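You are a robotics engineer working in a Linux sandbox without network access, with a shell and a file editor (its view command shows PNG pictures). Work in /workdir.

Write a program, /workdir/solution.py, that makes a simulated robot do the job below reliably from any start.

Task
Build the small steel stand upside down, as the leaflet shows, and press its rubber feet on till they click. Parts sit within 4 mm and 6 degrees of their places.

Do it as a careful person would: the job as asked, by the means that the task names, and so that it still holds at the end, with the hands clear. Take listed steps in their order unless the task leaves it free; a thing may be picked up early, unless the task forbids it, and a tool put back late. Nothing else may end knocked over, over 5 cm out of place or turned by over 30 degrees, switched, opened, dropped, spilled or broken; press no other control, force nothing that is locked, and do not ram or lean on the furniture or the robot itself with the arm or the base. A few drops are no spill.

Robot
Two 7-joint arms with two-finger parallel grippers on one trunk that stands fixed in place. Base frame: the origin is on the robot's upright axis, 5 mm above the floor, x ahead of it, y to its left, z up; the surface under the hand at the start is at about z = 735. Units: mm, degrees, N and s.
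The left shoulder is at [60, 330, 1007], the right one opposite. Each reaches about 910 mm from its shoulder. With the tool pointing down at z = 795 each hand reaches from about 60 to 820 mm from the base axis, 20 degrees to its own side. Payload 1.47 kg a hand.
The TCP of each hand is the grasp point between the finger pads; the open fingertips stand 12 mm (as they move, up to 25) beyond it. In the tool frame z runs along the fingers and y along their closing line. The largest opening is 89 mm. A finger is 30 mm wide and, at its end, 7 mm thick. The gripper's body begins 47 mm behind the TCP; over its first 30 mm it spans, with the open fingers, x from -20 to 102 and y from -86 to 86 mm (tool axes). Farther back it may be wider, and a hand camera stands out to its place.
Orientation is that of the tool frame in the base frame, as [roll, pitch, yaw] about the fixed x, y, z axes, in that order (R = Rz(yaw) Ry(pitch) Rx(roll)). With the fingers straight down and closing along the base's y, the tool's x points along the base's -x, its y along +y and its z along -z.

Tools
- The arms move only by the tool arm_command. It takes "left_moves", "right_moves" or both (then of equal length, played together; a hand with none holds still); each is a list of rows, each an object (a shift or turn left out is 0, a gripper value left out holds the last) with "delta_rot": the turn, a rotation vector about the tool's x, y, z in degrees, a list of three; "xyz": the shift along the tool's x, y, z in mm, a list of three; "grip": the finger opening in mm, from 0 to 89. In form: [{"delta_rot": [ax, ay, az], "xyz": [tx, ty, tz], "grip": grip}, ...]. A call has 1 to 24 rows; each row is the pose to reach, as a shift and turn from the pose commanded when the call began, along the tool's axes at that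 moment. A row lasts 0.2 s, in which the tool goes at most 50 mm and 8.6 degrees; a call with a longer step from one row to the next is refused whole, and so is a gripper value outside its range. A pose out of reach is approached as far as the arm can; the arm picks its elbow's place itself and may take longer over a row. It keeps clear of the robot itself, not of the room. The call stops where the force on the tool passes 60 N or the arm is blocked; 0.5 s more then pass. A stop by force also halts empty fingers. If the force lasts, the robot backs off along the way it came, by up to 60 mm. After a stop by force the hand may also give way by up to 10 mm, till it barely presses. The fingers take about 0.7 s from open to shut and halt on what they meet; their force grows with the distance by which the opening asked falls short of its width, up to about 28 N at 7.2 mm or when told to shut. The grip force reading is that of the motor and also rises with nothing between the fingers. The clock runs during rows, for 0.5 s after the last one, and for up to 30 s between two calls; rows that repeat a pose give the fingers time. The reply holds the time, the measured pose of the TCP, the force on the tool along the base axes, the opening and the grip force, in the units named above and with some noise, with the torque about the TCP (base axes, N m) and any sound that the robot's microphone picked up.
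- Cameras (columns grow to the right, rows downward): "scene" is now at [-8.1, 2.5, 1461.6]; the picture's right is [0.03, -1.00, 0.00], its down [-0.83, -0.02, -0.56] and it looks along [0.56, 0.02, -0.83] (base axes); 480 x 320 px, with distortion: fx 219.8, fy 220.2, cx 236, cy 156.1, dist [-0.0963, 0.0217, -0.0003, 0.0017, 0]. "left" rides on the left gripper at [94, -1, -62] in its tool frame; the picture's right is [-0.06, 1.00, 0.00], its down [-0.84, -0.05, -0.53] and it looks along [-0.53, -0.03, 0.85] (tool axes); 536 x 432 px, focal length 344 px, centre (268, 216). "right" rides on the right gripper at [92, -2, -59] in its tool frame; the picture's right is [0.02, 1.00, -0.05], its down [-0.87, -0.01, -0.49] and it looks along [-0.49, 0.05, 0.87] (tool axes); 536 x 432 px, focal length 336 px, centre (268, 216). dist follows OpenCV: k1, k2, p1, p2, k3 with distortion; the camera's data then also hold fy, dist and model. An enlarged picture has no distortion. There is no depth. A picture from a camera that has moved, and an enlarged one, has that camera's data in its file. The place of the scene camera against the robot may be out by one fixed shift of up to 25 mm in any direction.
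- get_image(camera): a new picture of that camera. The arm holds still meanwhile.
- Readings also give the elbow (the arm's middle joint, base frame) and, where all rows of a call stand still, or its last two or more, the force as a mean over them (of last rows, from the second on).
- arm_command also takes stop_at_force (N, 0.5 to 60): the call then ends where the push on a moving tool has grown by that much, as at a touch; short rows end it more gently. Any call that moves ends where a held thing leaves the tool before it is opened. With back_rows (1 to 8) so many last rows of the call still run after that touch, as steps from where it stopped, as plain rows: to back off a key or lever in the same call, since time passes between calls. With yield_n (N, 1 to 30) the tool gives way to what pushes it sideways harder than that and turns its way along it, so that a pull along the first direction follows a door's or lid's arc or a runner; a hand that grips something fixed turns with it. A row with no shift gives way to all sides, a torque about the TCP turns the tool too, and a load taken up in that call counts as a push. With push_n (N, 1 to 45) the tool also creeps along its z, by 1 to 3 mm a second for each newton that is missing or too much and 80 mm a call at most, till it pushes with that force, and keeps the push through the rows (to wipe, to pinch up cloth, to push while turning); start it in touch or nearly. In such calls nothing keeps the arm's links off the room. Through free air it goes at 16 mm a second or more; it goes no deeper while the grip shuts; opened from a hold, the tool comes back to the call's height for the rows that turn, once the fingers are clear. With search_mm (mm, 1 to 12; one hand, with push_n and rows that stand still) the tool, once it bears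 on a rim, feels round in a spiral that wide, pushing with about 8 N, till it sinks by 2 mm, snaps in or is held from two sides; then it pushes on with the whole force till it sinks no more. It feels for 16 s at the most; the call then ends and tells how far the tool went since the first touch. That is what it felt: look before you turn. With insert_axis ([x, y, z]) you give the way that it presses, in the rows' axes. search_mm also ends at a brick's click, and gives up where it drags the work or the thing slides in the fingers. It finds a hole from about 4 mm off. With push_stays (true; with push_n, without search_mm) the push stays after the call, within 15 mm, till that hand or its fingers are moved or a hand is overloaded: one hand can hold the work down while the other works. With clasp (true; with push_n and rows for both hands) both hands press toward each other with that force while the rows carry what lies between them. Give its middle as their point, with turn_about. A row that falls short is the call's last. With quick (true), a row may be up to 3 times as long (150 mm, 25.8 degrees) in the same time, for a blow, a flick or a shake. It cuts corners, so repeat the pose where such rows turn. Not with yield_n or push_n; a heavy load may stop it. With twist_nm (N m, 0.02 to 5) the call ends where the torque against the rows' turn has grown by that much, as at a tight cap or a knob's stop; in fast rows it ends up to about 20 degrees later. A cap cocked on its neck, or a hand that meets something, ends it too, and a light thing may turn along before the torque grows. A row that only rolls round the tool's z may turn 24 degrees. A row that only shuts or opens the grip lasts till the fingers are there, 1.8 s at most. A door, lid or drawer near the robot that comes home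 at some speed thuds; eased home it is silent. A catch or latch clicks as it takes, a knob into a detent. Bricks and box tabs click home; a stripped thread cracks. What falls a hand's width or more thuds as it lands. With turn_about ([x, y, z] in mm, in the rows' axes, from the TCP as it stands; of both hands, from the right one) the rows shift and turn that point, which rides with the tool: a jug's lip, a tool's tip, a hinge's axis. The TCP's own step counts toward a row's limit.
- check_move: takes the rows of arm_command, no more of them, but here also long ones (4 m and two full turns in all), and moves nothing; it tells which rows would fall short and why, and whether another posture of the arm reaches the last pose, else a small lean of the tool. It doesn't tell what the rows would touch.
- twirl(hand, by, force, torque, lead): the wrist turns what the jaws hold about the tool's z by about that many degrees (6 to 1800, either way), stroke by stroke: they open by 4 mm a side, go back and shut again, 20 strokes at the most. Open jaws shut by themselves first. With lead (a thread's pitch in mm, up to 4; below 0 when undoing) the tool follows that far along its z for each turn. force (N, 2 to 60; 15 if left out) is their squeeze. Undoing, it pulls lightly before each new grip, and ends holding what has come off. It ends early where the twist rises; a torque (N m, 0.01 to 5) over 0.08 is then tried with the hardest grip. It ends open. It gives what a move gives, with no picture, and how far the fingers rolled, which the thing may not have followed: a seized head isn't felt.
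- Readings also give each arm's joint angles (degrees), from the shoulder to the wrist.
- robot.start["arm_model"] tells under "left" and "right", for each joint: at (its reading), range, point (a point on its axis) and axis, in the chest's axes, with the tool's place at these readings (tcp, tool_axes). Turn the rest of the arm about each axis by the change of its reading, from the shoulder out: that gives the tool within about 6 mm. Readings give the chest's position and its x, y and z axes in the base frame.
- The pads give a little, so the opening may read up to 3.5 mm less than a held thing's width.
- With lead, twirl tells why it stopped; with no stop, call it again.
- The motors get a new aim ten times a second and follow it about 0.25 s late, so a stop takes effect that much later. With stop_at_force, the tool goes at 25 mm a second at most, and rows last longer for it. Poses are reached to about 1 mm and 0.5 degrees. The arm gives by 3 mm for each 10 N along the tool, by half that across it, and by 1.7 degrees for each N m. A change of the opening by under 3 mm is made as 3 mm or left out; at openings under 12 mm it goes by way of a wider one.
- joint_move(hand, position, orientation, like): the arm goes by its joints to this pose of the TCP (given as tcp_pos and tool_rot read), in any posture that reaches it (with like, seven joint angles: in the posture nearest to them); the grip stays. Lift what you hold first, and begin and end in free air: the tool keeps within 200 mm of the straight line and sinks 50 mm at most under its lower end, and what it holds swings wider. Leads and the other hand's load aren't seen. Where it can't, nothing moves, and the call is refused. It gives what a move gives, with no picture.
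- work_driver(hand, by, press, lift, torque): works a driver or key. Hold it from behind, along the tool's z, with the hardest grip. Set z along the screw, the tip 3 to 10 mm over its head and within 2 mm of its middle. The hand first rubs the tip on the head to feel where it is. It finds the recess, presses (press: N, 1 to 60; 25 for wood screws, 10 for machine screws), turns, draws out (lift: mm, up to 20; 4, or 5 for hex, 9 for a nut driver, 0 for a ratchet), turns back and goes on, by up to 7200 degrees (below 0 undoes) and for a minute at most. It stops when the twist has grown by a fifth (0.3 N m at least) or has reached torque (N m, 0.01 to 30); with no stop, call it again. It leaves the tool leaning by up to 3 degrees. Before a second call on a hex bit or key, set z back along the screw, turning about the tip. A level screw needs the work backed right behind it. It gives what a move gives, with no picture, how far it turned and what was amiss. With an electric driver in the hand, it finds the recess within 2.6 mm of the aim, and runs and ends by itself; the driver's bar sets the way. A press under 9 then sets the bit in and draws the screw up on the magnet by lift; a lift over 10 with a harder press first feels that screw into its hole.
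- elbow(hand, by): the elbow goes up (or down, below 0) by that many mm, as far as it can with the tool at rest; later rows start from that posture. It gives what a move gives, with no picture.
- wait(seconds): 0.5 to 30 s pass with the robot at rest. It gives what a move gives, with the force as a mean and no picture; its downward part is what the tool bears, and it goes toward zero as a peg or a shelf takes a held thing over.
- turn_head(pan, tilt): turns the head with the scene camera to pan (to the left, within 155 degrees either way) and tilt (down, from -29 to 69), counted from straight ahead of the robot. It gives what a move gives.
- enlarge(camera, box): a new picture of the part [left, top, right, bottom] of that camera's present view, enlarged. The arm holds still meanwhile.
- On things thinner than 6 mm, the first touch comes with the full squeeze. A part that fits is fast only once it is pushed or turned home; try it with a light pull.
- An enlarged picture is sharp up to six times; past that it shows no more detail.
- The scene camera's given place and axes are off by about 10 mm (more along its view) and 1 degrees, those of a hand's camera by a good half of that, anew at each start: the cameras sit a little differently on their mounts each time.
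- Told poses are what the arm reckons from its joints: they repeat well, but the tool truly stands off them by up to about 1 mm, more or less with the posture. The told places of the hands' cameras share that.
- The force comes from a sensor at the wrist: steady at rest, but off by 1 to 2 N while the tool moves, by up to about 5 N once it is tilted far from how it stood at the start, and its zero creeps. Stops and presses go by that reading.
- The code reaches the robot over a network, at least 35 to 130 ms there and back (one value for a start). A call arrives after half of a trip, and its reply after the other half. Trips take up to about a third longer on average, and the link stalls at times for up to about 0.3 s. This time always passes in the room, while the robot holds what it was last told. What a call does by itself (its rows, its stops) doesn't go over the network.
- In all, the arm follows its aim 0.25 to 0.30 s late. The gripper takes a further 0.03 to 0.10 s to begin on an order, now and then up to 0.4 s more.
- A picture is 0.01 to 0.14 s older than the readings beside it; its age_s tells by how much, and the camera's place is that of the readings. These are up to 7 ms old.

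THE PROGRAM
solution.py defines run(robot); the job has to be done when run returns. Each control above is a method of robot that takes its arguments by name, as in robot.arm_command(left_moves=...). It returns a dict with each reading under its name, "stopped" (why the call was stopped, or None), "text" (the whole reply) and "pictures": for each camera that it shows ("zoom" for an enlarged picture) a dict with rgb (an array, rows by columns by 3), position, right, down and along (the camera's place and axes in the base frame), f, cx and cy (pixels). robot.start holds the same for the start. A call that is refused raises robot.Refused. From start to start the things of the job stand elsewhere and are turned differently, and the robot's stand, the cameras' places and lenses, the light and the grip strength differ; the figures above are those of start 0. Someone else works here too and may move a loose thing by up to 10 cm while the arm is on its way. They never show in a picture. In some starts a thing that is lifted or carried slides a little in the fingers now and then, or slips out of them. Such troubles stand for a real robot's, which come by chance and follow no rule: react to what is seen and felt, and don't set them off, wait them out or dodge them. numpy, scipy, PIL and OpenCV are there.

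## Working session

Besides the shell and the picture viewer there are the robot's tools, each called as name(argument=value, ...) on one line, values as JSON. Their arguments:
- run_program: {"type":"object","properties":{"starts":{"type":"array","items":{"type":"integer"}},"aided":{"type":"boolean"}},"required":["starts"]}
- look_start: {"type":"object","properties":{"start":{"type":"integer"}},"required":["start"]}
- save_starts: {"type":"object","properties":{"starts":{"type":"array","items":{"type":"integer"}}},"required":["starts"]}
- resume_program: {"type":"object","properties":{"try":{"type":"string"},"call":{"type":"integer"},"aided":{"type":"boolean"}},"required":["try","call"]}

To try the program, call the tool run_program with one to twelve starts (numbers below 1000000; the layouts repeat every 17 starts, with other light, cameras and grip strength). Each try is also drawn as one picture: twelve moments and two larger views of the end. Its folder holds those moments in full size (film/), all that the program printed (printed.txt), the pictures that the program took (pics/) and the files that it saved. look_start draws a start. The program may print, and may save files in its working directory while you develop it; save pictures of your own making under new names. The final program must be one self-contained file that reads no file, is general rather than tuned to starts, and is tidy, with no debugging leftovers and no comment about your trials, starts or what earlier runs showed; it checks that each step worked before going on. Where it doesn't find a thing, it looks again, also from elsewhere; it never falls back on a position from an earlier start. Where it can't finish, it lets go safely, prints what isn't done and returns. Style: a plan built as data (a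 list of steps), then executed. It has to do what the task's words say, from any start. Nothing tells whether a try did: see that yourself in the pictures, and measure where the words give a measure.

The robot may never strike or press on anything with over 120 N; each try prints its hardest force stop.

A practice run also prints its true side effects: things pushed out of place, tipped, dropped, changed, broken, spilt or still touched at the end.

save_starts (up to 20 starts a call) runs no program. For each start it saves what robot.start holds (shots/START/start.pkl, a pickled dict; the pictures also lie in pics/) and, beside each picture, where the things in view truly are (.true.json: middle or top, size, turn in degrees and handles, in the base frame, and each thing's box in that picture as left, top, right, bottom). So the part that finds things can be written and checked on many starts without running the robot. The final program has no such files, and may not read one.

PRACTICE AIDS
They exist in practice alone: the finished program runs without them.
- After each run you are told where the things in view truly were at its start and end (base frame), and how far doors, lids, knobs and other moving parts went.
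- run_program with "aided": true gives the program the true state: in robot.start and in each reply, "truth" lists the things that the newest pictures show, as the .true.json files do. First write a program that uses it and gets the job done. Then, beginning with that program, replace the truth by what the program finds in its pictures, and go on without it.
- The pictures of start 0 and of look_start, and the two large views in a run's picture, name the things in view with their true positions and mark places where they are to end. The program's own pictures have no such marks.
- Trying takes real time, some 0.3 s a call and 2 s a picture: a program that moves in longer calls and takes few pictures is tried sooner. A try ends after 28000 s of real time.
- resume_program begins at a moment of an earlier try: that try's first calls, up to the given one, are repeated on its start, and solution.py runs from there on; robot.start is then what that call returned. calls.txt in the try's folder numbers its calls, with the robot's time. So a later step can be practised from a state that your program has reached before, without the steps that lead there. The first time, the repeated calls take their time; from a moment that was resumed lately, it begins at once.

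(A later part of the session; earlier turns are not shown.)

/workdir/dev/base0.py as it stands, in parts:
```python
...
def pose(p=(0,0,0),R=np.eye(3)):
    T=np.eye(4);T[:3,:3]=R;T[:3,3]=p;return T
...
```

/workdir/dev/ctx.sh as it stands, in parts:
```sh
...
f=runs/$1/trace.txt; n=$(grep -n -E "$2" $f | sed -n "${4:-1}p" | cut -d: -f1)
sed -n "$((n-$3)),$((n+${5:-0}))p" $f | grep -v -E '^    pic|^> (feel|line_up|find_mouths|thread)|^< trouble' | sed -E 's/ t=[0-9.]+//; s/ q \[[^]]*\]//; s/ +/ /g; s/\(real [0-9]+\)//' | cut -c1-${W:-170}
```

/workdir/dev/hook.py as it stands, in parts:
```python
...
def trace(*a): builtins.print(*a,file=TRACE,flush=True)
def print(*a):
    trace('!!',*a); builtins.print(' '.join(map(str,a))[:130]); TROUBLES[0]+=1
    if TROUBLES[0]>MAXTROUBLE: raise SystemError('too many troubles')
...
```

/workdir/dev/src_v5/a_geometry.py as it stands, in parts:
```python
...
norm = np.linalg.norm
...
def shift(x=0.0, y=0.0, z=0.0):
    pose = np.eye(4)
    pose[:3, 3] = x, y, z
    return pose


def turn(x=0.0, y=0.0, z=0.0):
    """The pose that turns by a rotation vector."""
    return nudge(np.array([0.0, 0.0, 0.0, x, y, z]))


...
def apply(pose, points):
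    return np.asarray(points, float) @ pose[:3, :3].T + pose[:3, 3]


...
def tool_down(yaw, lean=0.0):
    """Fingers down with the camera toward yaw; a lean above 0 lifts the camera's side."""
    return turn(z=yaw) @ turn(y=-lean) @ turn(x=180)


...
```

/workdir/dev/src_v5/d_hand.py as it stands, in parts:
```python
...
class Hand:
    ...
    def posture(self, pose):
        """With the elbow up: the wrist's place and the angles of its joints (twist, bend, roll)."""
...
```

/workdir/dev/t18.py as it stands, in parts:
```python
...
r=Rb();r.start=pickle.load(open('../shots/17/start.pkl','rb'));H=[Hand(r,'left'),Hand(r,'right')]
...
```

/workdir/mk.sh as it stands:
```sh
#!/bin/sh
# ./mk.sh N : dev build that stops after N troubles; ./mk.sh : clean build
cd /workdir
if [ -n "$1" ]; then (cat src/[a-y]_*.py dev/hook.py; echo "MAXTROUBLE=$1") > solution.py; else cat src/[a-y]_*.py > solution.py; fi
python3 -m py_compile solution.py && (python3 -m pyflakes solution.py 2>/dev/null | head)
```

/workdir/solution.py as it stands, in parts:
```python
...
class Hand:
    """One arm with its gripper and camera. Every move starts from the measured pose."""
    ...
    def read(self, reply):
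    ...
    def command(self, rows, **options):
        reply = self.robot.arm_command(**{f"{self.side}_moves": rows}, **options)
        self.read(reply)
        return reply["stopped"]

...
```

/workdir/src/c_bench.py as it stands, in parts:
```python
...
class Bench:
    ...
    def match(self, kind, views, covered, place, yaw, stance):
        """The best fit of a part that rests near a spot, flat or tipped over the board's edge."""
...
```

run_program(starts=[120,121,122,123,124,125,126,127,128,129])

```text
start 120: the program ran to its end; ended at 1386 s after 889 calls; force stops 0; side effects: none; picture: runs/034_start120/film.png
truly, at the start (base frame, mm): stand leg middle [484.0, 190.0, 839.0], turned 91.0 degrees; square sleeve middle [649.0, 208.0, 761.0], turned -155.0 degrees; stand leg middle [496.0, -369.0, 839.0], turned 89.0 degrees; square sleeve middle [453.0, -537.0, 768.0], turned 129.0 degrees; stand leg middle [571.0, -394.0, 839.0], turned 91.0 degrees; square sleeve middle [471.0, -474.0, 779.0], turned 147.0 degrees; stand leg middle [558.0, 192.0, 839.0], turned 91.0 degrees; square sleeve middle [264.0, 172.0, 779.0], turned 138.0 degrees; long rail middle [422.0, 67.0, 766.0], turned 178.0 degrees; long rail middle [430.0, 139.0, 766.0], turned -10.0 degrees; short rail middle [457.0, -267.0, 766.0], turned 0.0 degrees; short rail middle [647.0, -281.0, 762.0], turned 76.0 degrees; rubber foot middle [507.0, 261.0, 769.0], turned 75.0 degrees; rubber foot middle [617.0, -465.0, 769.0], turned -12.0 degrees; rubber foot middle [299.0, -292.0, 769.0], turned -104.0 degrees; rubber foot middle [314.0, 5.0, 769.0], turned 148.0 degrees
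truly, at the end (base frame, mm): square sleeve middle [517.0, 2.0, 888.0], turned 91.0 degrees; stand leg middle [370.0, -209.0, 842.0], turned 91.0 degrees; stand leg middle [517.0, 2.0, 842.0], turned 91.0 degrees; square sleeve middle [365.0, -1.0, 888.0], turned 2.0 degrees; long rail middle [367.0, -105.0, 870.0], turned -88.0 degrees; long rail middle [520.0, -102.0, 870.0], turned 91.0 degrees; short rail middle [441.0, 1.0, 873.0], turned 1.0 degrees; short rail middle [445.0, -207.0, 873.0], turned -179.0 degrees; rubber foot middle [517.0, 2.0, 917.0], turned 1.0 degrees; rubber foot middle [522.0, -206.0, 917.0], turned 91.0 degrees; rubber foot middle [370.0, -209.0, 917.0], turned 1.0 degrees; rubber foot middle [365.0, -1.0, 917.0], turned -178.0 degrees; paint tin middle [578.0, 482.0, 828.0], turned 33.0 degrees; paint tin middle [660.0, -693.0, 828.0], turned 135.0 degrees
The stand is built and its feet are pressed on.

start 121: the program ran to its end; ended at 1495 s after 959 calls; force stops 0; side effects: none; picture: runs/034_start121/film.png
truly, at the start (base frame, mm): stand leg middle [555.0, 227.0, 836.0], turned 177.0 degrees; square sleeve middle [619.0, -21.0, 774.0], turned -146.0 degrees; square sleeve middle [349.0, -261.0, 774.0], turned 19.0 degrees; stand leg middle [602.0, -379.0, 836.0], turned 87.0 degrees; square sleeve middle [646.0, -327.0, 774.0], turned 82.0 degrees; stand leg middle [632.0, 223.0, 836.0], turned 87.0 degrees; square sleeve middle [680.0, 240.0, 774.0], turned -155.0 degrees; long rail middle [511.0, 97.0, 761.0], turned -174.0 degrees; long rail middle [512.0, 175.0, 761.0], turned 177.0 degrees; short rail middle [649.0, -260.0, 761.0], turned 34.0 degrees; short rail middle [368.0, -332.0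, 761.0], turned -154.0 degrees; rubber foot middle [602.0, 290.0, 764.0], turned 110.0 degrees; rubber foot middle [643.0, -447.0, 764.0], turned -170.0 degrees; rubber foot middle [448.0, 257.0, 764.0], turned 87.0 degrees; stand frame middle [493.0, -72.0, 773.0], turned -93.0 degrees; stand kit board middle [493.0, -72.0, 760.0], turned -93.0 degrees
truly, at the end (base frame, mm): stand leg middle [420.0, 40.0, 838.0], turned 87.0 degrees; square sleeve middle [577.0, 31.0, 886.0], turned 87.0 degrees; stand leg middle [409.0, -175.0, 838.0], turned 87.0 degrees; square sleeve middle [409.0, -175.0, 886.0], turned 177.0 degrees; square sleeve middle [566.0, -183.0, 886.0], turned 87.0 degrees; square sleeve middle [420.0, 40.0, 886.0], turned -93.0 degrees; long rail middle [571.0, -76.0, 867.0], turned -93.0 degrees; long rail middle [414.0, -68.0, 867.0], turned 87.0 degrees; short rail middle [498.0, 35.0, 870.0], turned -3.0 degrees; short rail middle [487.0, -179.0, 870.0], turned 177.0 degrees; rubber foot middle [577.0, 31.0, 916.0], turned -4.0 degrees; rubber foot middle [566.0, -183.0, 916.0], turned -93.0 degrees; rubber foot middle [409.0, -175.0, 916.0], turned -3.0 degrees; rubber foot middle [420.0, 40.0, 916.0], turned 87.0 degrees
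make room for the stand: the sleeve was no longer there
The stand is built and its feet are pressed on.

start 122: the program ran to its end; ended at 1679 s after 1025 calls; force stops 0; side effects: none; picture: runs/034_start122/film.png
truly, at the start (base frame, mm): stand leg middle [577.0, 265.0, 827.0], turned -173.0 degrees; square sleeve middle [480.0, 130.0, 766.0], turned -82.0 degrees; stand leg middle [615.0, -326.0, 827.0], turned 94.0 degrees; square sleeve middle [468.0, -216.0, 766.0], turned -122.0 degrees; stand leg middle [690.0, -321.0, 827.0], turned 94.0 degrees; square sleeve middle [411.0, -278.0, 766.0], turned 179.0 degrees; stand leg middle [652.0, 269.0, 827.0], turned 94.0 degrees; square sleeve middle [593.0, 351.0, 766.0], turned 56.0 degrees; long rail middle [684.0, 27.0, 753.0], turned -77.0 degrees; long rail middle [540.0, 190.0, 753.0], turned -173.0 degrees; short rail middle [747.0, -190.0, 749.0], turned -87.0 degrees; short rail middle [598.0, -195.0, 753.0], turned -6.0 degrees; rubber foot middle [371.0, 225.0, 756.0], turned 30.0 degrees; rubber foot middle [611.0, -458.0, 745.0], turned -13.0 degrees; rubber foot middle [656.0, -273.0, 756.0], turned -44.0 degrees; rubber foot middle [391.0, -25.0, 756.0], turned 47.0 degrees
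truly, at the end (base frame, mm): stand leg middle [466.0, 66.0, 829.0], turned 94.0 degrees; square sleeve middle [466.0, 66.0, 876.0], turned 94.0 degrees; stand leg middle [479.0, -144.0, 829.0], turned 94.0 degrees; square sleeve middle [633.0, -134.0, 876.0], turned -87.0 degrees; square sleeve middle [479.0, -144.0, 876.0], turned -87.0 degrees; stand leg middle [620.0, 76.0, 829.0], turned 4.0 degrees; square sleeve middle [620.0, 76.0, 876.0], turned 94.0 degrees; long rail middle [626.0, -29.0, 858.0], turned -86.0 degrees; long rail middle [473.0, -39.0, 858.0], turned 94.0 degrees; short rail middle [543.0, 71.0, 860.0], turned -177.0 degrees; short rail middle [556.0, -139.0, 860.0], turned 3.0 degrees; rubber foot middle [620.0, 76.0, 906.0], turned 93.0 degrees; rubber foot middle [479.0, -144.0, 907.0], turned 3.0 degrees; rubber foot middle [633.0, -134.0, 906.0], turned 4.0 degrees; rubber foot middle [466.0, 66.0, 906.0], turned -176.0 degrees
fit long rail 2: the long rail slipped out of the fingers
The stand is built and its feet are pressed on.

start 123: the program ran to its end; ended at 1515 s after 943 calls; force stops 0; side effects: none; picture: runs/034_start123/film.png
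truly, at the start (base frame, mm): stand leg middle [542.0, 296.0, 828.0], turned 98.0 degrees; square sleeve middle [534.0, 335.0, 764.0], turned 7.0 degrees; stand leg middle [610.0, -328.0, 828.0], turned 96.0 degrees; square sleeve middle [398.0, -34.0, 764.0], turned -153.0 degrees; stand leg middle [689.0, -320.0, 828.0], turned 96.0 degrees; square sleeve middle [719.0, -122.0, 764.0], turned -10.0 degrees; stand leg middle [621.0, 304.0, 828.0], turned -88.0 degrees; square sleeve middle [379.0, 411.0, 752.0], turned 85.0 degrees; long rail middle [522.0, 157.0, 751.0], turned 175.0 degrees; long rail middle [507.0, 237.0, 751.0], turned -170.0 degrees; short rail middle [534.0, -189.0, 751.0], turned -176.0 degrees; short rail middle [554.0, -281.0, 751.0], turned -2.0 degrees; rubber foot middle [330.0, 239.0, 754.0], turned 110.0 degrees; rubber foot middle [696.0, -379.0, 754.0], turned -141.0 degrees; rubber foot middle [388.0, -127.0, 754.0], turned -142.0 degrees; rubber foot middle [529.0, 392.0, 754.0], turned 133.0 degrees
truly, at the end (base frame, mm): stand leg middle [433.0, 80.0, 831.0], turned 6.0 degrees; square sleeve middle [596.0, 98.0, 880.0], turned 96.0 degrees; stand leg middle [457.0, -141.0, 831.0], turned 96.0 degrees; square sleeve middle [457.0, -141.0, 880.0], turned -84.0 degrees; square sleeve middle [620.0, -123.0, 880.0], turned 6.0 degrees; square sleeve middle [433.0, 80.0, 880.0], turned 6.0 degrees; long rail middle [608.0, -12.0, 861.0], turned 96.0 degrees; long rail middle [446.0, -31.0, 861.0], turned 96.0 degrees; short rail middle [514.0, 89.0, 864.0], turned -174.0 degrees; short rail middle [538.0, -132.0, 864.0], turned 6.0 degrees; rubber foot middle [433.0, 80.0, 912.0], turned 7.0 degrees; rubber foot middle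 [620.0, -123.0, 912.0], turned -83.0 degrees; rubber foot middle [457.0, -141.0, 912.0], turned -173.0 degrees; rubber foot middle [596.0, 98.0, 912.0], turned 96.0 degrees; paint tin middle [664.0, -656.0, 811.0], turned 21.0 degrees
fit sleeve 4: the sleeve slipped out of the fingers
fit sleeve 4: the sleeve slipped out of the fingers
The stand is built and its feet are pressed on.

start 124: the program ran to its end; ended at 1459 s after 903 calls; force stops 0; side effects: none; picture: runs/034_start124/film.png
truly, at the start (base frame, mm): stand leg middle [643.0, 202.0, 832.0], turned 84.0 degrees; square sleeve middle [771.0, 253.0, 768.0], turned 112.0 degrees; stand leg middle [573.0, -420.0, 832.0], turned 84.0 degrees; square sleeve middle [713.0, -411.0, 768.0], turned 110.0 degrees; stand leg middle [652.0, -429.0, 832.0], turned 88.0 degrees; square sleeve middle [411.0, -322.0, 768.0], turned 135.0 degrees; stand leg middle [722.0, 194.0, 832.0], turned 84.0 degrees; square sleeve middle [717.0, 272.0, 768.0], turned 16.0 degrees; long rail middle [582.0, 64.0, 755.0], turned 175.0 degrees; long rail middle [582.0, 153.0, 755.0], turned 174.0 degrees; short rail middle [557.0, -295.0, 755.0], turned 156.0 degrees; short rail middle [704.0, -178.0, 755.0], turned -99.0 degrees; rubber foot middle [598.0, 287.0, 758.0], turned -37.0 degrees; rubber foot middle [436.0, -488.0, 758.0], turned 17.0 degrees; rubber foot middle [417.0, -418.0, 758.0], turned -42.0 degrees; rubber foot middle [531.0, 297.0, 758.0], turned 88.0 degrees
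truly, at the end (base frame, mm): stand leg middle [490.0, 16.0, 835.0], turned -6.0 degrees; square sleeve middle [652.0, -2.0, 884.0], turned 174.0 degrees; stand leg middle [465.0, -205.0, 835.0], turned 84.0 degrees; square sleeve middle [466.0, -205.0, 884.0], turned 174.0 degrees; stand leg middle [652.0, -1.0, 835.0], turned 84.0 degrees; long rail middle [640.0, -113.0, 865.0], turned -96.0 degrees; long rail middle [477.0, -95.0, 865.0], turned 84.0 degrees; short rail middle [570.0, 7.0, 868.0], turned 174.0 degrees; short rail middle [545.0, -215.0, 868.0], turned 174.0 degrees; rubber foot middle [652.0, -1.0, 916.0], turned -96.0 degrees; rubber foot middle [465.0, -205.0, 916.0], turned -6.0 degrees; tumbler middle [530.0, 516.0, 782.0], turned 94.0 degrees; paint tin middle [747.0, 463.0, 815.0], turned -134.0 degrees
The stand is built and its feet are pressed on.

start 125: the program ran to its end; ended at 1490 s after 984 calls; force stops 0; side effects: none; picture: runs/034_start125/film.png
truly, at the start (base frame, mm): stand leg middle [457.0, 199.0, 842.0], turned 90.0 degrees; square sleeve middle [244.0, 190.0, 779.0], turned 143.0 degrees; stand leg middle [454.0, -417.0, 842.0], turned 90.0 degrees; square sleeve middle [407.0, -567.0, 760.0], turned 28.0 degrees; stand leg middle [532.0, -418.0, 842.0], turned 88.0 degrees; square sleeve middle [614.0, -260.0, 767.0], turned 34.0 degrees; stand leg middle [535.0, 199.0, 842.0], turned 89.0 degrees; square sleeve middle [500.0, 289.0, 779.0], turned -145.0 degrees; long rail middle [404.0, 66.0, 766.0], turned 172.0 degrees; long rail middle [414.0, 125.0, 766.0], turned 173.0 degrees; short rail middle [320.0, -368.0, 766.0], turned -41.0 degrees; short rail middle [542.0,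 -195.0, 766.0], turned -93.0 degrees; rubber foot middle [378.0, 338.0, 757.0], turned -117.0 degrees; rubber foot middle [258.0, -97.0, 769.0], turned -4.0 degrees; rubber foot middle [491.0, -474.0, 769.0], turned 122.0 degrees; rubber foot middle [298.0, 269.0, 769.0], turned -21.0 degrees
truly, at the end (base frame, mm): square sleeve middle [327.0, 1.0, 894.0], turned 0.0 degrees; stand leg middle [326.0, -219.0, 845.0], turned 90.0 degrees; square sleeve middle [325.0, -219.0, 894.0], turned 180.0 degrees; square sleeve middle [487.0, -219.0, 894.0], turned 90.0 degrees; stand leg middle [487.0, 0.0, 845.0], turned 90.0 degrees; square sleeve middle [487.0, 0.0, 894.0], turned -90.0 degrees; long rail middle [326.0, -109.0, 875.0], turned -90.0 degrees; long rail middle [487.0, -110.0, 875.0], turned -90.0 degrees; short rail middle [406.0, -219.0, 878.0], turned 0.0 degrees; short rail middle [407.0, 0.0, 878.0], turned 179.0 degrees; rubber foot middle [487.0, 0.0, 925.0], turned -1.0 degrees; rubber foot middle [326.0, -219.0, 925.0], turned 179.0 degrees; rubber foot middle [487.0, -219.0, 925.0], turned 90.0 degrees; rubber foot middle [327.0, 1.0, 925.0], turned -1.0 degrees
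The stand is built and its feet are pressed on.

start 126: the program ran to its end; ended at 1758 s after 1156 calls; force stops 0; side effects: st foot1 is still touched; picture: runs/034_start126/film.png
truly, at the start (base frame, mm): stand leg middle [451.0, 253.0, 835.0], turned 90.0 degrees; square sleeve middle [281.0, 187.0, 775.0], turned -158.0 degrees; stand leg middle [455.0, -334.0, 835.0], turned 90.0 degrees; square sleeve middle [626.0, -306.0, 757.0], turned 172.0 degrees; stand leg middle [530.0, -333.0, 835.0], turned 4.0 degrees; square sleeve middle [300.0, -253.0, 775.0], turned 178.0 degrees; stand leg middle [524.0, 225.0, 835.0], turned 78.0 degrees; square sleeve middle [375.0, 405.0, 764.0], turned -102.0 degrees; long rail middle [430.0, 138.0, 762.0], turned 172.0 degrees; long rail middle [232.0, 182.0, 762.0], turned -88.0 degrees; short rail middle [593.0, -396.0, 762.0], turned -1.0 degrees; short rail middle [609.0, -252.0, 760.0], turned -176.0 degrees; rubber foot middle [492.0, 338.0, 765.0], turned -26.0 degrees; rubber foot middle [260.0, -64.0, 765.0], turned 38.0 degrees; rubber foot middle [405.0, -437.0, 765.0], turned 58.0 degrees; rubber foot middle [423.0, 379.0, 758.0], turned -68.0 degrees
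truly, at the end (base frame, mm): stand leg middle [330.0, 64.0, 838.0], turned 1.0 degrees; square sleeve middle [330.0, 64.0, 884.0], turned 90.0 degrees; stand leg middle [331.0, -145.0, 838.0], turned 90.0 degrees; square sleeve middle [330.0, -146.0, 884.0], turned 90.0 degrees; stand leg middle [484.0, -144.0, 838.0], turned 0.0 degrees; square sleeve middle [483.0, -144.0, 884.0], turned -180.0 degrees; square sleeve middle [483.0, 65.0, 884.0], turned -90.0 degrees; long rail middle [482.0, -40.0, 866.0], turned 90.0 degrees; long rail middle [330.0, -40.0, 866.0], turned -89.0 degrees; short rail middle [408.0, -144.0, 868.0], turned 0.0 degrees; short rail middle [406.0, 65.0, 868.0], turned 180.0 degrees; rubber foot middle [483.0, 64.0, 915.0], turned -1.0 degrees; rubber foot middle [281.0, -118.0, 815.0], turned -8.0 degrees; rubber foot middle [483.0, -144.0, 915.0], turned 0.0 degrees; rubber foot middle [330.0, 65.0, 915.0], turned -90.0 degrees; stand frame middle [407.0, -40.0, 774.0], turned -90.0 degrees
fit short rail 2: the short rail slipped out of the fingers
fit foot 1: the foot slipped out of the fingers
fit foot 4: the left arm fell short of its aim
fit foot 4: the left arm fell short of its aim
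fit foot 4: the left arm fell short of its aim
fit foot 4: the left arm fell short of its aim
fit foot 4: the left arm fell short of its aim
fit foot 4: the left arm fell short of its aim
fit foot 4: the left arm fell short of its aim
fit foot 4: the left arm fell short of its aim
fit foot 4: the left arm fell short of its aim
fit foot 4: the left arm fell short of its aim
fit foot 4: the left arm fell short of its aim
fit foot 4: the left arm fell short of its aim
let go: the left arm fell short of its aim
let go: the left arm fell short of its aim
let go: the left arm fell short of its aim
let go: the left arm fell short of its aim
let go: the left arm fell short of its aim
let go: the left arm fell short of its aim
let go: the left arm fell short of its aim
let go: the left arm fell short of its aim
let go: the left arm fell short of its aim
let go: the left arm fell short of its aim
let go: the left arm fell short of its aim
let go: the left arm fell short of its aim

start 127: the program ran to its end; ended at 1479 s after 916 calls; force stops 0; side effects: none; picture: runs/034_start127/film.png
truly, at the start (base frame, mm): stand leg middle [548.0, 275.0, 828.0], turned 90.0 degrees; square sleeve middle [676.0, 68.0, 766.0], turned -139.0 degrees; stand leg middle [547.0, -327.0, 828.0], turned 90.0 degrees; square sleeve middle [589.0, -397.0, 766.0], turned -163.0 degrees; stand leg middle [623.0, -327.0, 828.0], turned 90.0 degrees; stand leg middle [625.0, 275.0, 828.0], turned -92.0 degrees; square sleeve middle [506.0, 323.0, 766.0], turned 135.0 degrees; long rail middle [361.0, -77.0, 753.0], turned -89.0 degrees; long rail middle [511.0, 191.0, 753.0], turned 180.0 degrees; short rail middle [392.0, -454.0, 752.0], turned 62.0 degrees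; short rail middle [498.0, -284.0, 753.0], turned -152.0 degrees; rubber foot middle [354.0, 348.0, 756.0], turned -105.0 degrees; rubber foot middle [693.0, -356.0, 752.0], turned 148.0 degrees; rubber foot middle [616.0, -173.0, 756.0], turned -12.0 degrees; rubber foot middle [569.0, 409.0, 749.0], turned -171.0 degrees; stand frame middle [500.0, -26.0, 766.0], turned -90.0 degrees
truly, at the end (base frame, mm): stand leg middle [422.0, 82.0, 831.0], turned 0.0 degrees; square sleeve middle [579.0, 81.0, 878.0], turned -90.0 degrees; square sleeve middle [579.0, -133.0, 878.0], turned 180.0 degrees; stand leg middle [578.0, -133.0, 831.0], turned 90.0 degrees; long rail middle [422.0, -25.0, 859.0], turned -90.0 degrees; long rail middle [579.0, -26.0, 859.0], turned 90.0 degrees; short rail middle [500.0, -133.0, 862.0], turned 0.0 degrees; short rail middle [501.0, 82.0, 862.0], turned 179.0 degrees; rubber foot middle [422.0, 82.0, 908.0], turned -180.0 degrees; rubber foot middle [578.0, -133.0, 908.0], turned -90.0 degrees; rubber foot middle [422.0, -133.0, 908.0], turned 0.0 degrees; rubber foot middle [579.0, 81.0, 908.0], turned 0.0 degrees
The stand is built and its feet are pressed on.

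start 128: the program ran to its end; ended at 1490 s after 936 calls; force stops 0; side effects: none; picture: runs/034_start128/film.png
truly, at the start (base frame, mm): stand leg middle [667.0, 253.0, 839.0], turned 86.0 degrees; square sleeve middle [602.0, 409.0, 768.0], turned -74.0 degrees; stand leg middle [629.0, -338.0, 839.0], turned 86.0 degrees; square sleeve middle [719.0, -395.0, 779.0], turned 130.0 degrees; stand leg middle [704.0, -342.0, 839.0], turned 86.0 degrees; square sleeve middle [611.0, -420.0, 779.0], turned 137.0 degrees; stand leg middle [742.0, 248.0, 839.0], turned 86.0 degrees; square sleeve middle [723.0, 330.0, 779.0], turned -92.0 degrees; long rail middle [612.0, 134.0, 766.0], turned 176.0 degrees; long rail middle [627.0, 198.0, 766.0], turned -179.0 degrees; short rail middle [473.0, -483.0, 762.0], turned -89.0 degrees; short rail middle [735.0, -73.0, 766.0], turned -88.0 degrees; rubber foot middle [579.0, 290.0, 769.0], turned -161.0 degrees; rubber foot middle [422.0, -52.0, 769.0], turned 36.0 degrees; rubber foot middle [414.0, -238.0, 769.0], turned -128.0 degrees; rubber foot middle [674.0, 327.0, 769.0], turned 138.0 degrees
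truly, at the end (base frame, mm): stand leg middle [685.0, 61.0, 842.0], turned 86.0 degrees; square sleeve middle [684.0, 61.0, 889.0], turned -94.0 degrees; long rail middle [524.0, -35.0, 870.0], turned 86.0 degrees; long rail middle [678.0, -44.0, 870.0], turned 86.0 degrees; short rail middle [595.0, -144.0, 873.0], turned 177.0 degrees; short rail middle [607.0, 66.0, 873.0], turned -3.0 degrees; rubber foot middle [531.0, 70.0, 918.0], turned 177.0 degrees; rubber foot middle [518.0, -140.0, 918.0], turned -94.0 degrees; rubber foot middle [671.0, -149.0, 918.0], turned 176.0 degrees; rubber foot middle [685.0, 61.0, 918.0], turned 86.0 degrees
make room for the stand: the short rail was no longer there
The stand is built and its feet are pressed on.

start 129: the program ran to its end; ended at 1375 s after 916 calls; force stops 0; side effects: none; picture: runs/034_start129/film.png
truly, at the start (base frame, mm): stand leg middle [582.0, 287.0, 828.0], turned 94.0 degrees; square sleeve middle [622.0, 330.0, 763.0], turned 49.0 degrees; stand leg middle [627.0, -341.0, 828.0], turned 4.0 degrees; square sleeve middle [484.0, -200.0, 763.0], turned 131.0 degrees; stand leg middle [707.0, -335.0, 828.0], turned 94.0 degrees; square sleeve middle [393.0, -231.0, 763.0], turned 35.0 degrees; stand leg middle [662.0, 293.0, 828.0], turned 94.0 degrees; square sleeve middle [712.0, 291.0, 763.0], turned 43.0 degrees; long rail middle [715.0, -25.0, 750.0], turned -72.0 degrees; long rail middle [545.0, 199.0, 750.0], turned 177.0 degrees; short rail middle [685.0, -424.0, 750.0], turned -154.0 degrees; short rail middle [748.0, -180.0, 750.0], turned -173.0 degrees; rubber foot middle [510.0, 319.0, 753.0], turned 47.0 degrees; rubber foot middle [408.0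, -312.0, 753.0], turned -64.0 degrees; rubber foot middle [545.0, -250.0, 753.0], turned -130.0 degrees; rubber foot middle [586.0, 369.0, 753.0], turned 101.0 degrees
truly, at the end (base frame, mm): stand leg middle [465.0, 75.0, 831.0], turned 4.0 degrees; square sleeve middle [466.0, 76.0, 880.0], turned 94.0 degrees; square sleeve middle [645.0, -136.0, 880.0], turned 94.0 degrees; square sleeve middle [482.0, -148.0, 880.0], turned -176.0 degrees; square sleeve middle [629.0, 87.0, 880.0], turned 94.0 degrees; long rail middle [473.0, -36.0, 861.0], turned -86.0 degrees; long rail middle [637.0, -24.0, 861.0], turned -86.0 degrees; short rail middle [563.0, -142.0, 864.0], turned -176.0 degrees; short rail middle [546.0, 81.0, 864.0], turned -176.0 degrees; rubber foot middle [465.0, 75.0, 912.0], turned 4.0 degrees; rubber foot middle [482.0, -148.0, 912.0], turned -85.0 degrees; rubber foot middle [645.0, -136.0, 912.0], turned -86.0 degrees; rubber foot middle [629.0, 87.0, 912.0], turned 4.0 degrees
fit long rail 2: the long rail slipped out of the fingers
The stand is built and its feet are pressed on.
```

```bash
cd /workdir && f=runs/034_start126/trace.txt; n=$(grep -n "!! .*fell short" $f | head -1 | cut -d: -f1); sed -n "$((n-26)),$((n+9))p" $f | grep -v -E '^    pic|^> (feel|line_up)|^< trouble' | sed -E 's/ t=[0-9.]+//; s/ +/ /g; s/\(real [0-9]+\)//' | cut -c1-260; grep "< find_frame" $f; tail -3 runs/034_start126/calls.txt | cut -c1-600
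```

```text
 l #1023 [ 312.6 176.6 1042.3] tilt [ -4.3 -29.7] yaw -4.0 q [ 20 -64 16 159 4 56 25] d248 ey399 F [0.1 1. 1. ] o 85.2 
 l #1024 [ 264.7 33. 1013.3] tilt [ -6.2 -44.6] yaw -5.9 q [ 20 -60 50 157 9 40 51] d273 ey373 F [-0.2 0.8 1.7] o 85.2 
 l #1025 [ 217.4 -107.9 986.4] tilt [ -7.5 -59.4] yaw -7.6 q [ -1 -63 82 138 7 36 72] d377 ey275 F [ 0. -0.3 1.3] o 85.2 
 l #1026 [ 217.6 -107.4 986.7] tilt [ -7.6 -59.2] yaw -7.6 q [ 0 -60 82 138 3 36 75] d376 ey278 F [0.3 1.1 1.4] o 85.2 
 l #1027 [ 217.7 -107.2 987.3] tilt [ -7.6 -59.2] yaw -7.5 q [ 2 -49 80 138 -17 37 90] d376 ey286 F [0.4 0.7 1.6] o 85.2 
 l #1028 [ 217.8 -107. 987. ] tilt [ -7.5 -59.2] yaw -7.5 q [ 4 -39 79 136 -30 41 100] d376 ey292 F [0.5 1. 1.7] o 85.2 
 l #1029 [ 216.6 -108. 987.4] tilt [ -8.1 -59.6] yaw -7.9 q [ 4 -40 79 137 -31 40 100] d376 ey292 F [0.2 0.8 1.8] o 85.2 
 l #1030 [ 216.5 -108.1 987.4] tilt [ -8. -59.7] yaw -7.8 q [ 4 -40 79 137 -31 40 100] d376 ey292 F [0.4 0.7 1.7] o 38.8 
 l #1031 [ 216.7 -108.9 806.3] tilt [ -8. -59.3] yaw -7.6 q [ -9 -83 109 137 41 27 69] d375 ey236 F [0. 0.7 2.1] o 38.8 
 FIT 160 pick foot sup 0.65 d [-0.54 -0.95 -0.12] [-0.01 -0. -0.51] pics [250]
 l #1033 [ 254.4 -114.4 785. ] tilt [ -8.7 -59.2] yaw -8.2 q [ -8 -110 107 131 76 42 48] d382 ey242 F [0.1 0.5 1.7] o 38.8 
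< feel False [-0.48 -0.15 0.78] [-0.06 0.22 -0.03]
 l #1034 [ 254.4 -114.4 785. ] tilt [ -8.7 -59.2] yaw -8.2 q [ -8 -110 107 131 76 42 48] d382 ey242 F [0.1 0.5 2.1] o 18.0 
> way_up 
< way_up [array([ 0., 0., 35.])]
 l #1035 [ 254.2 -114.7 819.9] tilt [ -8.6 -59.2] yaw -8.1 q [ -7 -114 101 132 78 49 44] d375 ey246 F [-0.1 0.4 1.7] o 18.0 
< feel False [-0.2 -0.3 -0.1] [0. 0. 0.1]
> set_down [287.2 189.6 768.5] z[-0.01 1. 0. ] yaw 90.3 
 l #1036 [ 254.4 -114.4 830.9] tilt [ -8.6 -59.2] yaw -8.1 q [ -7 -115 99 133 78 51 42] d373 ey246 F [0.4 0.8 1.6] o 18.0 
 l #1037 [ 254.3 -114.6 830.8] tilt [ -8.7 -59.2] yaw -8.2 q [ -7 -115 99 133 78 51 42] d373 ey246 F [0.2 0.7 1.5] o 18.0 
 l #1038 [ 254.3 -114.5 830.8] tilt [ -8.7 -59.2] yaw -8.2 q [ -7 -115 99 133 78 51 42] d373 ey246 F [0.4 0.6 1.3] o 18.0 
!! fit foot 4: the left arm fell short of its aim
> recover 
 l #1039 [ 254.3 -114.5 830.8] tilt [ -8.7 -59.2] yaw -8.2 q [ -7 -115 99 133 78 51 42] d373 ey246 F [0.4 1. 1.4] o 18.0 
 l #1040 [ 254.3 -114.5 830.8] tilt [ -8.7 -59.2] yaw -8.2 q [ -7 -115 99 133 78 51 42] d373 ey246 F [0.6 1. 1.4] o 18.0 
< feel False [ 0. 0. -70.] [ 0. 0. -0.]
> set_down [427.3 170.4 768.5] z[-0.01 1. 0. ] yaw 90.3 
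 l #1041 [ 254.3 -114.5 830.8] tilt [ -8.7 -59.2] yaw -8.2 q [ -7 -115 99 133 78 51 42] d373 ey246 F [0.4 1.1 1.4] o 18.0 
 l #1042 [ 254.3 -114.5 830.8] tilt [ -8.7 -59.2] yaw -8.2 q [ -7 -115 99 133 78 51 42] d373 ey246 F [0.5 0.8 1.7] o 18.0 
 l #1043 [ 254.3 -114.5 830.8] tilt [ -8.7 -59.2] yaw -8.2 q [ -7 -115 99 133 78 51 42] d373 ey246 F [0.2 0.8 1.4] o 18.0 
< find_frame [408.6 -40.4 755.5] z[0. 0. 1.] yaw -89.7 s 0.9303 [ 0.63 -0.01  2.72][-0.38  0.07 -0.01] [6.28 3.01 0.01][-0.11  0.34  0.94]
1151 1756.1 s arm_command
1152 1756.9 s arm_command
1153 1757.7 s arm_command
```

View /workdir/runs/034_start126/film.png

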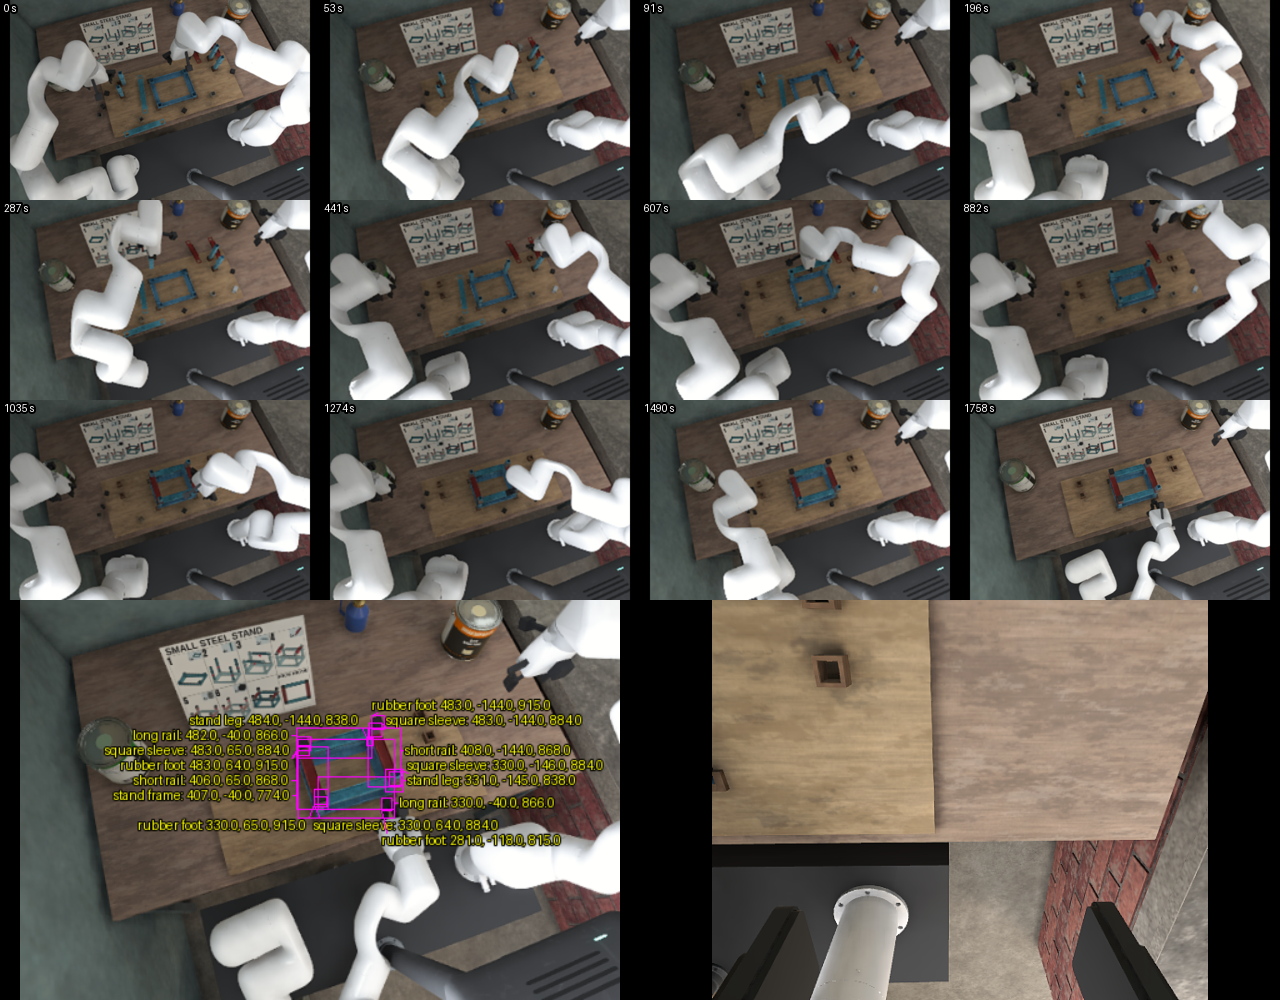

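```bash
cd /workdir/dev && cat > t33.py <<'E'
from t18 import *
import re,os
def fk(side,q):
    m=r.start['arm_model'][side];T=np.eye(4);P=[]
    for a,p,ax,qq in zip(m['at'],m['point'],m['axis'],q):
        P.append(apply(T,np.array(p,float)));T=T@shift(*p)@turn(*np.array(ax)*(qq-a))@shift(*-np.array(p))
    P.append(apply(T,np.array(m['tcp'],float)));return np.array(P)+r.start['chest position']
for q in [4,-40,79,137,-31,40,100],[-9,-83,109,137,41,27,69],[-7,-115,99,133,78,51,42]: print(fk('left',q)[[1,3,4,6,7]].round().tolist())
rx=re.compile(r'^    ([lr]) #\d+ t=\S+ \[(.*?)\] tilt \[(.*?)\] yaw (\S+) q \[(.*?)\]')
def near(h,pose):
    w=h.posture(pose)[0];pts=np.vstack([np.linspace(h.shoulder,w,8),apply(pose,(0,0,-270))]);return norm(pts[:,:2],axis=1).min()
for run_ in sorted(x for x in os.listdir('../runs') if x[:3]>='026'):
    o=[]
    for l in open(f'../runs/{run_}/trace.txt'):
        m=rx.match(l)
        if m:
            p,t,q=(np.array(m[k].split(),float) for k in (2,3,5));h=H[m[1]=='r'];pose=shift(*p)@turn(*t,0)@tool_down(float(m[4]));o.append((round(near(h,pose)),int(abs(q[1]))))
    print(run_[:3]+run_[9:],min(o),max(x[1] for x in o),end=' | ')
E
python3 t33.py
```

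```text
[[60.0, 330.0, 1007.0], [-124.0, 291.0, 1238.0], [25.0, -5.0, 1122.0], [92.0, -89.0, 1063.0], [222.0, -106.0, 989.0]]
[[60.0, 330.0, 1007.0], [-222.0, 235.0, 1026.0], [4.0, -7.0, 908.0], [91.0, -90.0, 882.0], [220.0, -106.0, 807.0]]
[[60.0, 330.0, 1007.0], [-194.0, 247.0, 876.0], [22.0, -29.0, 908.0], [125.0, -95.0, 908.0], [254.0, -114.0, 833.0]]
02668 (138, 56) 76 | 02670 (95, 1) 64 | 02672 (209, 1) 51 | 02673 (218, 31) 60 | 02786 (100, 77) 77 | 02788 (209, 6) 65 | 02789 (198, 3) 70 | 02792 (10, 40) 75 | 02793 (181, 25) 69 | 02795 (231, 16) 69 | 028100 (193, 12) 63 | 028101 (213, 4) 53 | 02885 (146, 49) 73 | 02894 (205, 3) 65 | 02897 (241, 4) 65 | 02899 (222, 48) 77 | 02987 (233, 17) 74 | 02990 (246, 8) 58 | 02991 (102, 56) 63 | 02996 (151, 4) 69 | 02998 (190, 14) 62 | 02999 (249, 27) 69 | 030103 (114, 29) 84 | 030106 (35, 6) 66 | 030107 (214, 5) 60 | 030109 (148, 43) 70 | 031110 (201, 27) 60 | 031111 (207, 26) 68 | 032112 (239, 7) 59 | 032113 (184, 4) 47 | 033114 (252, 19) 51 | 033115 (197, 17) 53 | 033116 (239, 24) 72 | 033117 (233, 18) 68 | 034120 (116, 2) 54 | 034121 (210, 7) 74 | 034122 (225, 11) 67 | 034123 (196, 27) 78 | 034124 (248, 32) 60 | 034125 (84, 35) 65 | 034126 (37, 40) 115 | 034127 (189, 6) 62 | 034128 (213, 2) 64 | 034129 (234, 10) 67 | 
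```

```bash
cd /workdir/dev && python3 -c "
import pickle
s=pickle.load(open('../shots/17/start.pkl','rb'));print(s['arm_model']['left']['range'],s['arm_model']['right']['range'])"; cd ..; f=runs/034_start126/trace.txt; n=$(grep -n "!! .*fell short" $f | head -1 | cut -d: -f1); sed -n "$((n-50)),$((n-26))p" $f | grep -E "^[<>] (pick|inspect|free)|FIT" | cut -c1-150; ls runs/034_start126; grep -n "103[5-8] " runs/034_start126/calls.txt | cut -c1-300
```

```text
[[-175.0, 175.0], [-116.0, 118.0], [-175.0, 175.0], [-3.0, 181.0], [-175.0, 175.0], [-95.0, 178.0], [-175.0, 175.0]] [[-175.0, 175.0], [-116.0, 118.0], [-175.0, 175.0], [-3.0, 181.0], [-175.0, 175.0], [-95.0, 178.0], [-175.0, 175.0]]
  FIT 158 insert foot sup 0.81 d [-1.    0.64  0.39] [ 0.17 -0.52 -0.26] pics [245]
> inspect foot [ 283.32 -117.68  767.71] (real 1777)
  FIT 159 inspect foot sup 0.69 d [-0.04  0.34  1.13] [-0.11 -0.21 -0.17] pics [247, 248, 249]
< inspect [ 283.28 -117.34  768.83] [ 282.  -126.6  768.8] z[ 0.14  0.99 -0.  ] yaw 176.7
> pick foot cost 4.1 left w19 lean -90 [ 16. -28.   9.] open 39/33 (real 1825)
calls.txt
film
film.png
log.pkl
pics
printed.txt
solution.py
trace.txt
1035:1035 1635.0 s arm_command
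1036:1036 1635.9 s arm_command
1037:1037 1636.7 s arm_command
1038:1038 1637.5 s arm_command
```

```bash
cd /workdir && ./mk.sh && cat >> solution.py <<'E'

def run(robot):
    h = Hand(robot, "left")
    def show(t): print(t, h.pose[:3,3].round(), h.joints.round(), h.elbow.round(), h.force)
    show('start')
    rows=[{"xyz": (h.pose[2, :3] * up).tolist()} for up in (20,40,60)]
    print(robot.check_move(left_moves=rows)["text"][:500])
    for k in range(3):
        r=robot.elbow(hand="left", by=120); h.read(r); show('elbow'); print([l[:150] for l in r['text'].splitlines() if not l.startswith(('left_','right_','chest','head','t:'))])
    h.command([{"xyz": (h.pose[2, :3] * up).tolist()} for up in range(20,161,20)]); show('up')
E
```

```text
(no output)
```

resume_program(try="034_start126", call=1038)

```text
start 126: the program crashed; ended at 1628 s after 0 calls; force stops 0; side effects: st sleeve0 on the floor; st foot1 was dropped, not set down; picture: runs/035_start126/film.png
truly, at the start (base frame, mm): stand leg middle [451.0, 253.0, 835.0], turned 90.0 degrees; square sleeve middle [281.0, 187.0, 775.0], turned -158.0 degrees; stand leg middle [455.0, -334.0, 835.0], turned 90.0 degrees; square sleeve middle [626.0, -306.0, 757.0], turned 172.0 degrees; stand leg middle [530.0, -333.0, 835.0], turned 4.0 degrees; square sleeve middle [300.0, -253.0, 775.0], turned 178.0 degrees; stand leg middle [524.0, 225.0, 835.0], turned 78.0 degrees; square sleeve middle [375.0, 405.0, 764.0], turned -102.0 degrees; long rail middle [430.0, 138.0, 762.0], turned 172.0 degrees; long rail middle [232.0, 182.0, 762.0], turned -88.0 degrees; short rail middle [593.0, -396.0, 762.0], turned -1.0 degrees; short rail middle [609.0, -252.0, 760.0], turned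 -176.0 degrees; rubber foot middle [492.0, 338.0, 765.0], turned -26.0 degrees; rubber foot middle [260.0, -64.0, 765.0], turned 38.0 degrees; rubber foot middle [405.0, -437.0, 765.0], turned 58.0 degrees; rubber foot middle [423.0, 379.0, 758.0], turned -68.0 degrees
truly, at the end (base frame, mm): stand leg middle [330.0, 64.0, 838.0], turned 1.0 degrees; stand leg middle [331.0, -145.0, 838.0], turned 90.0 degrees; square sleeve middle [330.0, -145.0, 884.0], turned 90.0 degrees; stand leg middle [483.0, -144.0, 838.0], turned 0.0 degrees; square sleeve middle [300.0, -253.0, 775.0], turned 178.0 degrees; stand leg middle [482.0, 65.0, 838.0], turned 0.0 degrees; square sleeve middle [375.0, 405.0, 764.0], turned -102.0 degrees; long rail middle [482.0, -40.0, 866.0], turned 90.0 degrees; long rail middle [330.0, -41.0, 866.0], turned -89.0 degrees; short rail middle [408.0, -144.0, 868.0], turned 0.0 degrees; short rail middle [411.0, 66.0, 923.0], turned 179.0 degrees; rubber foot middle [492.0, 338.0, 765.0], turned -26.0 degrees; rubber foot middle [405.0, -437.0, 765.0], turned 58.0 degrees; rubber foot middle [423.0, 379.0, 758.0], turned -68.0 degrees; stand frame middle [407.0, -40.0, 774.0], turned -90.0 degrees; stand kit board middle [407.0, -40.0, 762.0], turned -90.0 degrees
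Traceback (most recent call last):
  File "solution.py", line 1855, in run
    h = Hand(robot, "left")
  File "solution.py", line 897, in __init__
    self.lens = View(robot.start["pictures"][side], self.correction)
                     ~~~~~~~~~~~~~~~~~~~~~~~^^^^^^
KeyError: 'left'
```

```bash
cd /workdir && sed -i 's/^    h = Hand(robot, "left")$/    robot.start["pictures"] = robot.get_image(camera="left")["pictures"]; h = Hand(robot, "left")/' solution.py && python3 -m py_compile solution.py
```

```text
(no output)
```

resume_program(try="034_start126", call=1038)

```text
start 126: the program ran to its end; ended at 1632 s after 6 calls; force stops 0; side effects: st sleeve0 on the floor; st foot1 was dropped, not set down; picture: runs/036_start126/film.png
truly, at the start (base frame, mm): stand leg middle [451.0, 253.0, 835.0], turned 90.0 degrees; square sleeve middle [281.0, 187.0, 775.0], turned -158.0 degrees; stand leg middle [455.0, -334.0, 835.0], turned 90.0 degrees; square sleeve middle [626.0, -306.0, 757.0], turned 172.0 degrees; stand leg middle [530.0, -333.0, 835.0], turned 4.0 degrees; square sleeve middle [300.0, -253.0, 775.0], turned 178.0 degrees; stand leg middle [524.0, 225.0, 835.0], turned 78.0 degrees; square sleeve middle [375.0, 405.0, 764.0], turned -102.0 degrees; long rail middle [430.0, 138.0, 762.0], turned 172.0 degrees; long rail middle [232.0, 182.0, 762.0], turned -88.0 degrees; short rail middle [593.0, -396.0, 762.0], turned -1.0 degrees; short rail middle [609.0, -252.0, 760.0], turned -176.0 degrees; rubber foot middle [492.0, 338.0, 765.0], turned -26.0 degrees; rubber foot middle [260.0, -64.0, 765.0], turned 38.0 degrees; rubber foot middle [405.0, -437.0, 765.0], turned 58.0 degrees; rubber foot middle [423.0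, 379.0, 758.0], turned -68.0 degrees
truly, at the end (base frame, mm): stand leg middle [330.0, 64.0, 838.0], turned 1.0 degrees; stand leg middle [331.0, -145.0, 838.0], turned 90.0 degrees; square sleeve middle [330.0, -145.0, 884.0], turned 90.0 degrees; stand leg middle [483.0, -144.0, 838.0], turned 0.0 degrees; square sleeve middle [300.0, -253.0, 775.0], turned 178.0 degrees; stand leg middle [482.0, 65.0, 838.0], turned 0.0 degrees; square sleeve middle [375.0, 405.0, 764.0], turned -102.0 degrees; long rail middle [482.0, -40.0, 866.0], turned 90.0 degrees; long rail middle [330.0, -41.0, 866.0], turned -89.0 degrees; short rail middle [408.0, -144.0, 868.0], turned 0.0 degrees; short rail middle [411.0, 66.0, 923.0], turned 179.0 degrees; rubber foot middle [492.0, 338.0, 765.0], turned -26.0 degrees; rubber foot middle [360.0, -82.0, 769.0], turned -25.0 degrees; rubber foot middle [405.0, -437.0, 765.0], turned 58.0 degrees; rubber foot middle [423.0, 379.0, 758.0], turned -68.0 degrees; stand frame middle [407.0, -40.0, 774.0], turned -90.0 degrees
start [ 255. -114.  831.] [  -7. -115.   99.  133.   79.   50.   42.] [-194.  246.  876.] [0.2 0.7 1.4]
left hand would fall short: row 1, 2, 3 (row 1: the arm would meet the robot's body; short by 20.0 mm and 0.0 degrees; another posture of the arm reaches the last pose)
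elbow [ 255. -114.  831.] [  -7. -115.   99.  133.   79.   50.   42.] [-194.  246.  876.] [0.5 0.5 1.7]
['left hand out of reach, approached as far as the arm can: row 1']
elbow [ 255. -114.  831.] [  -7. -115.   99.  133.   79.   50.   42.] [-194.  246.  876.] [0.2 0.5 1.5]
['left hand out of reach, approached as far as the arm can: row 1']
elbow [ 255. -114.  831.] [  -7. -115.   99.  133.   79.   50.   42.] [-194.  246.  876.] [0.3 0.6 1.5]
['left hand out of reach, approached as far as the arm can: row 1']
up [ 255. -114.  831.] [  -7. -115.   99.  133.   79.   50.   42.] [-194.  246.  876.] [0.2 0.4 1.5]
```

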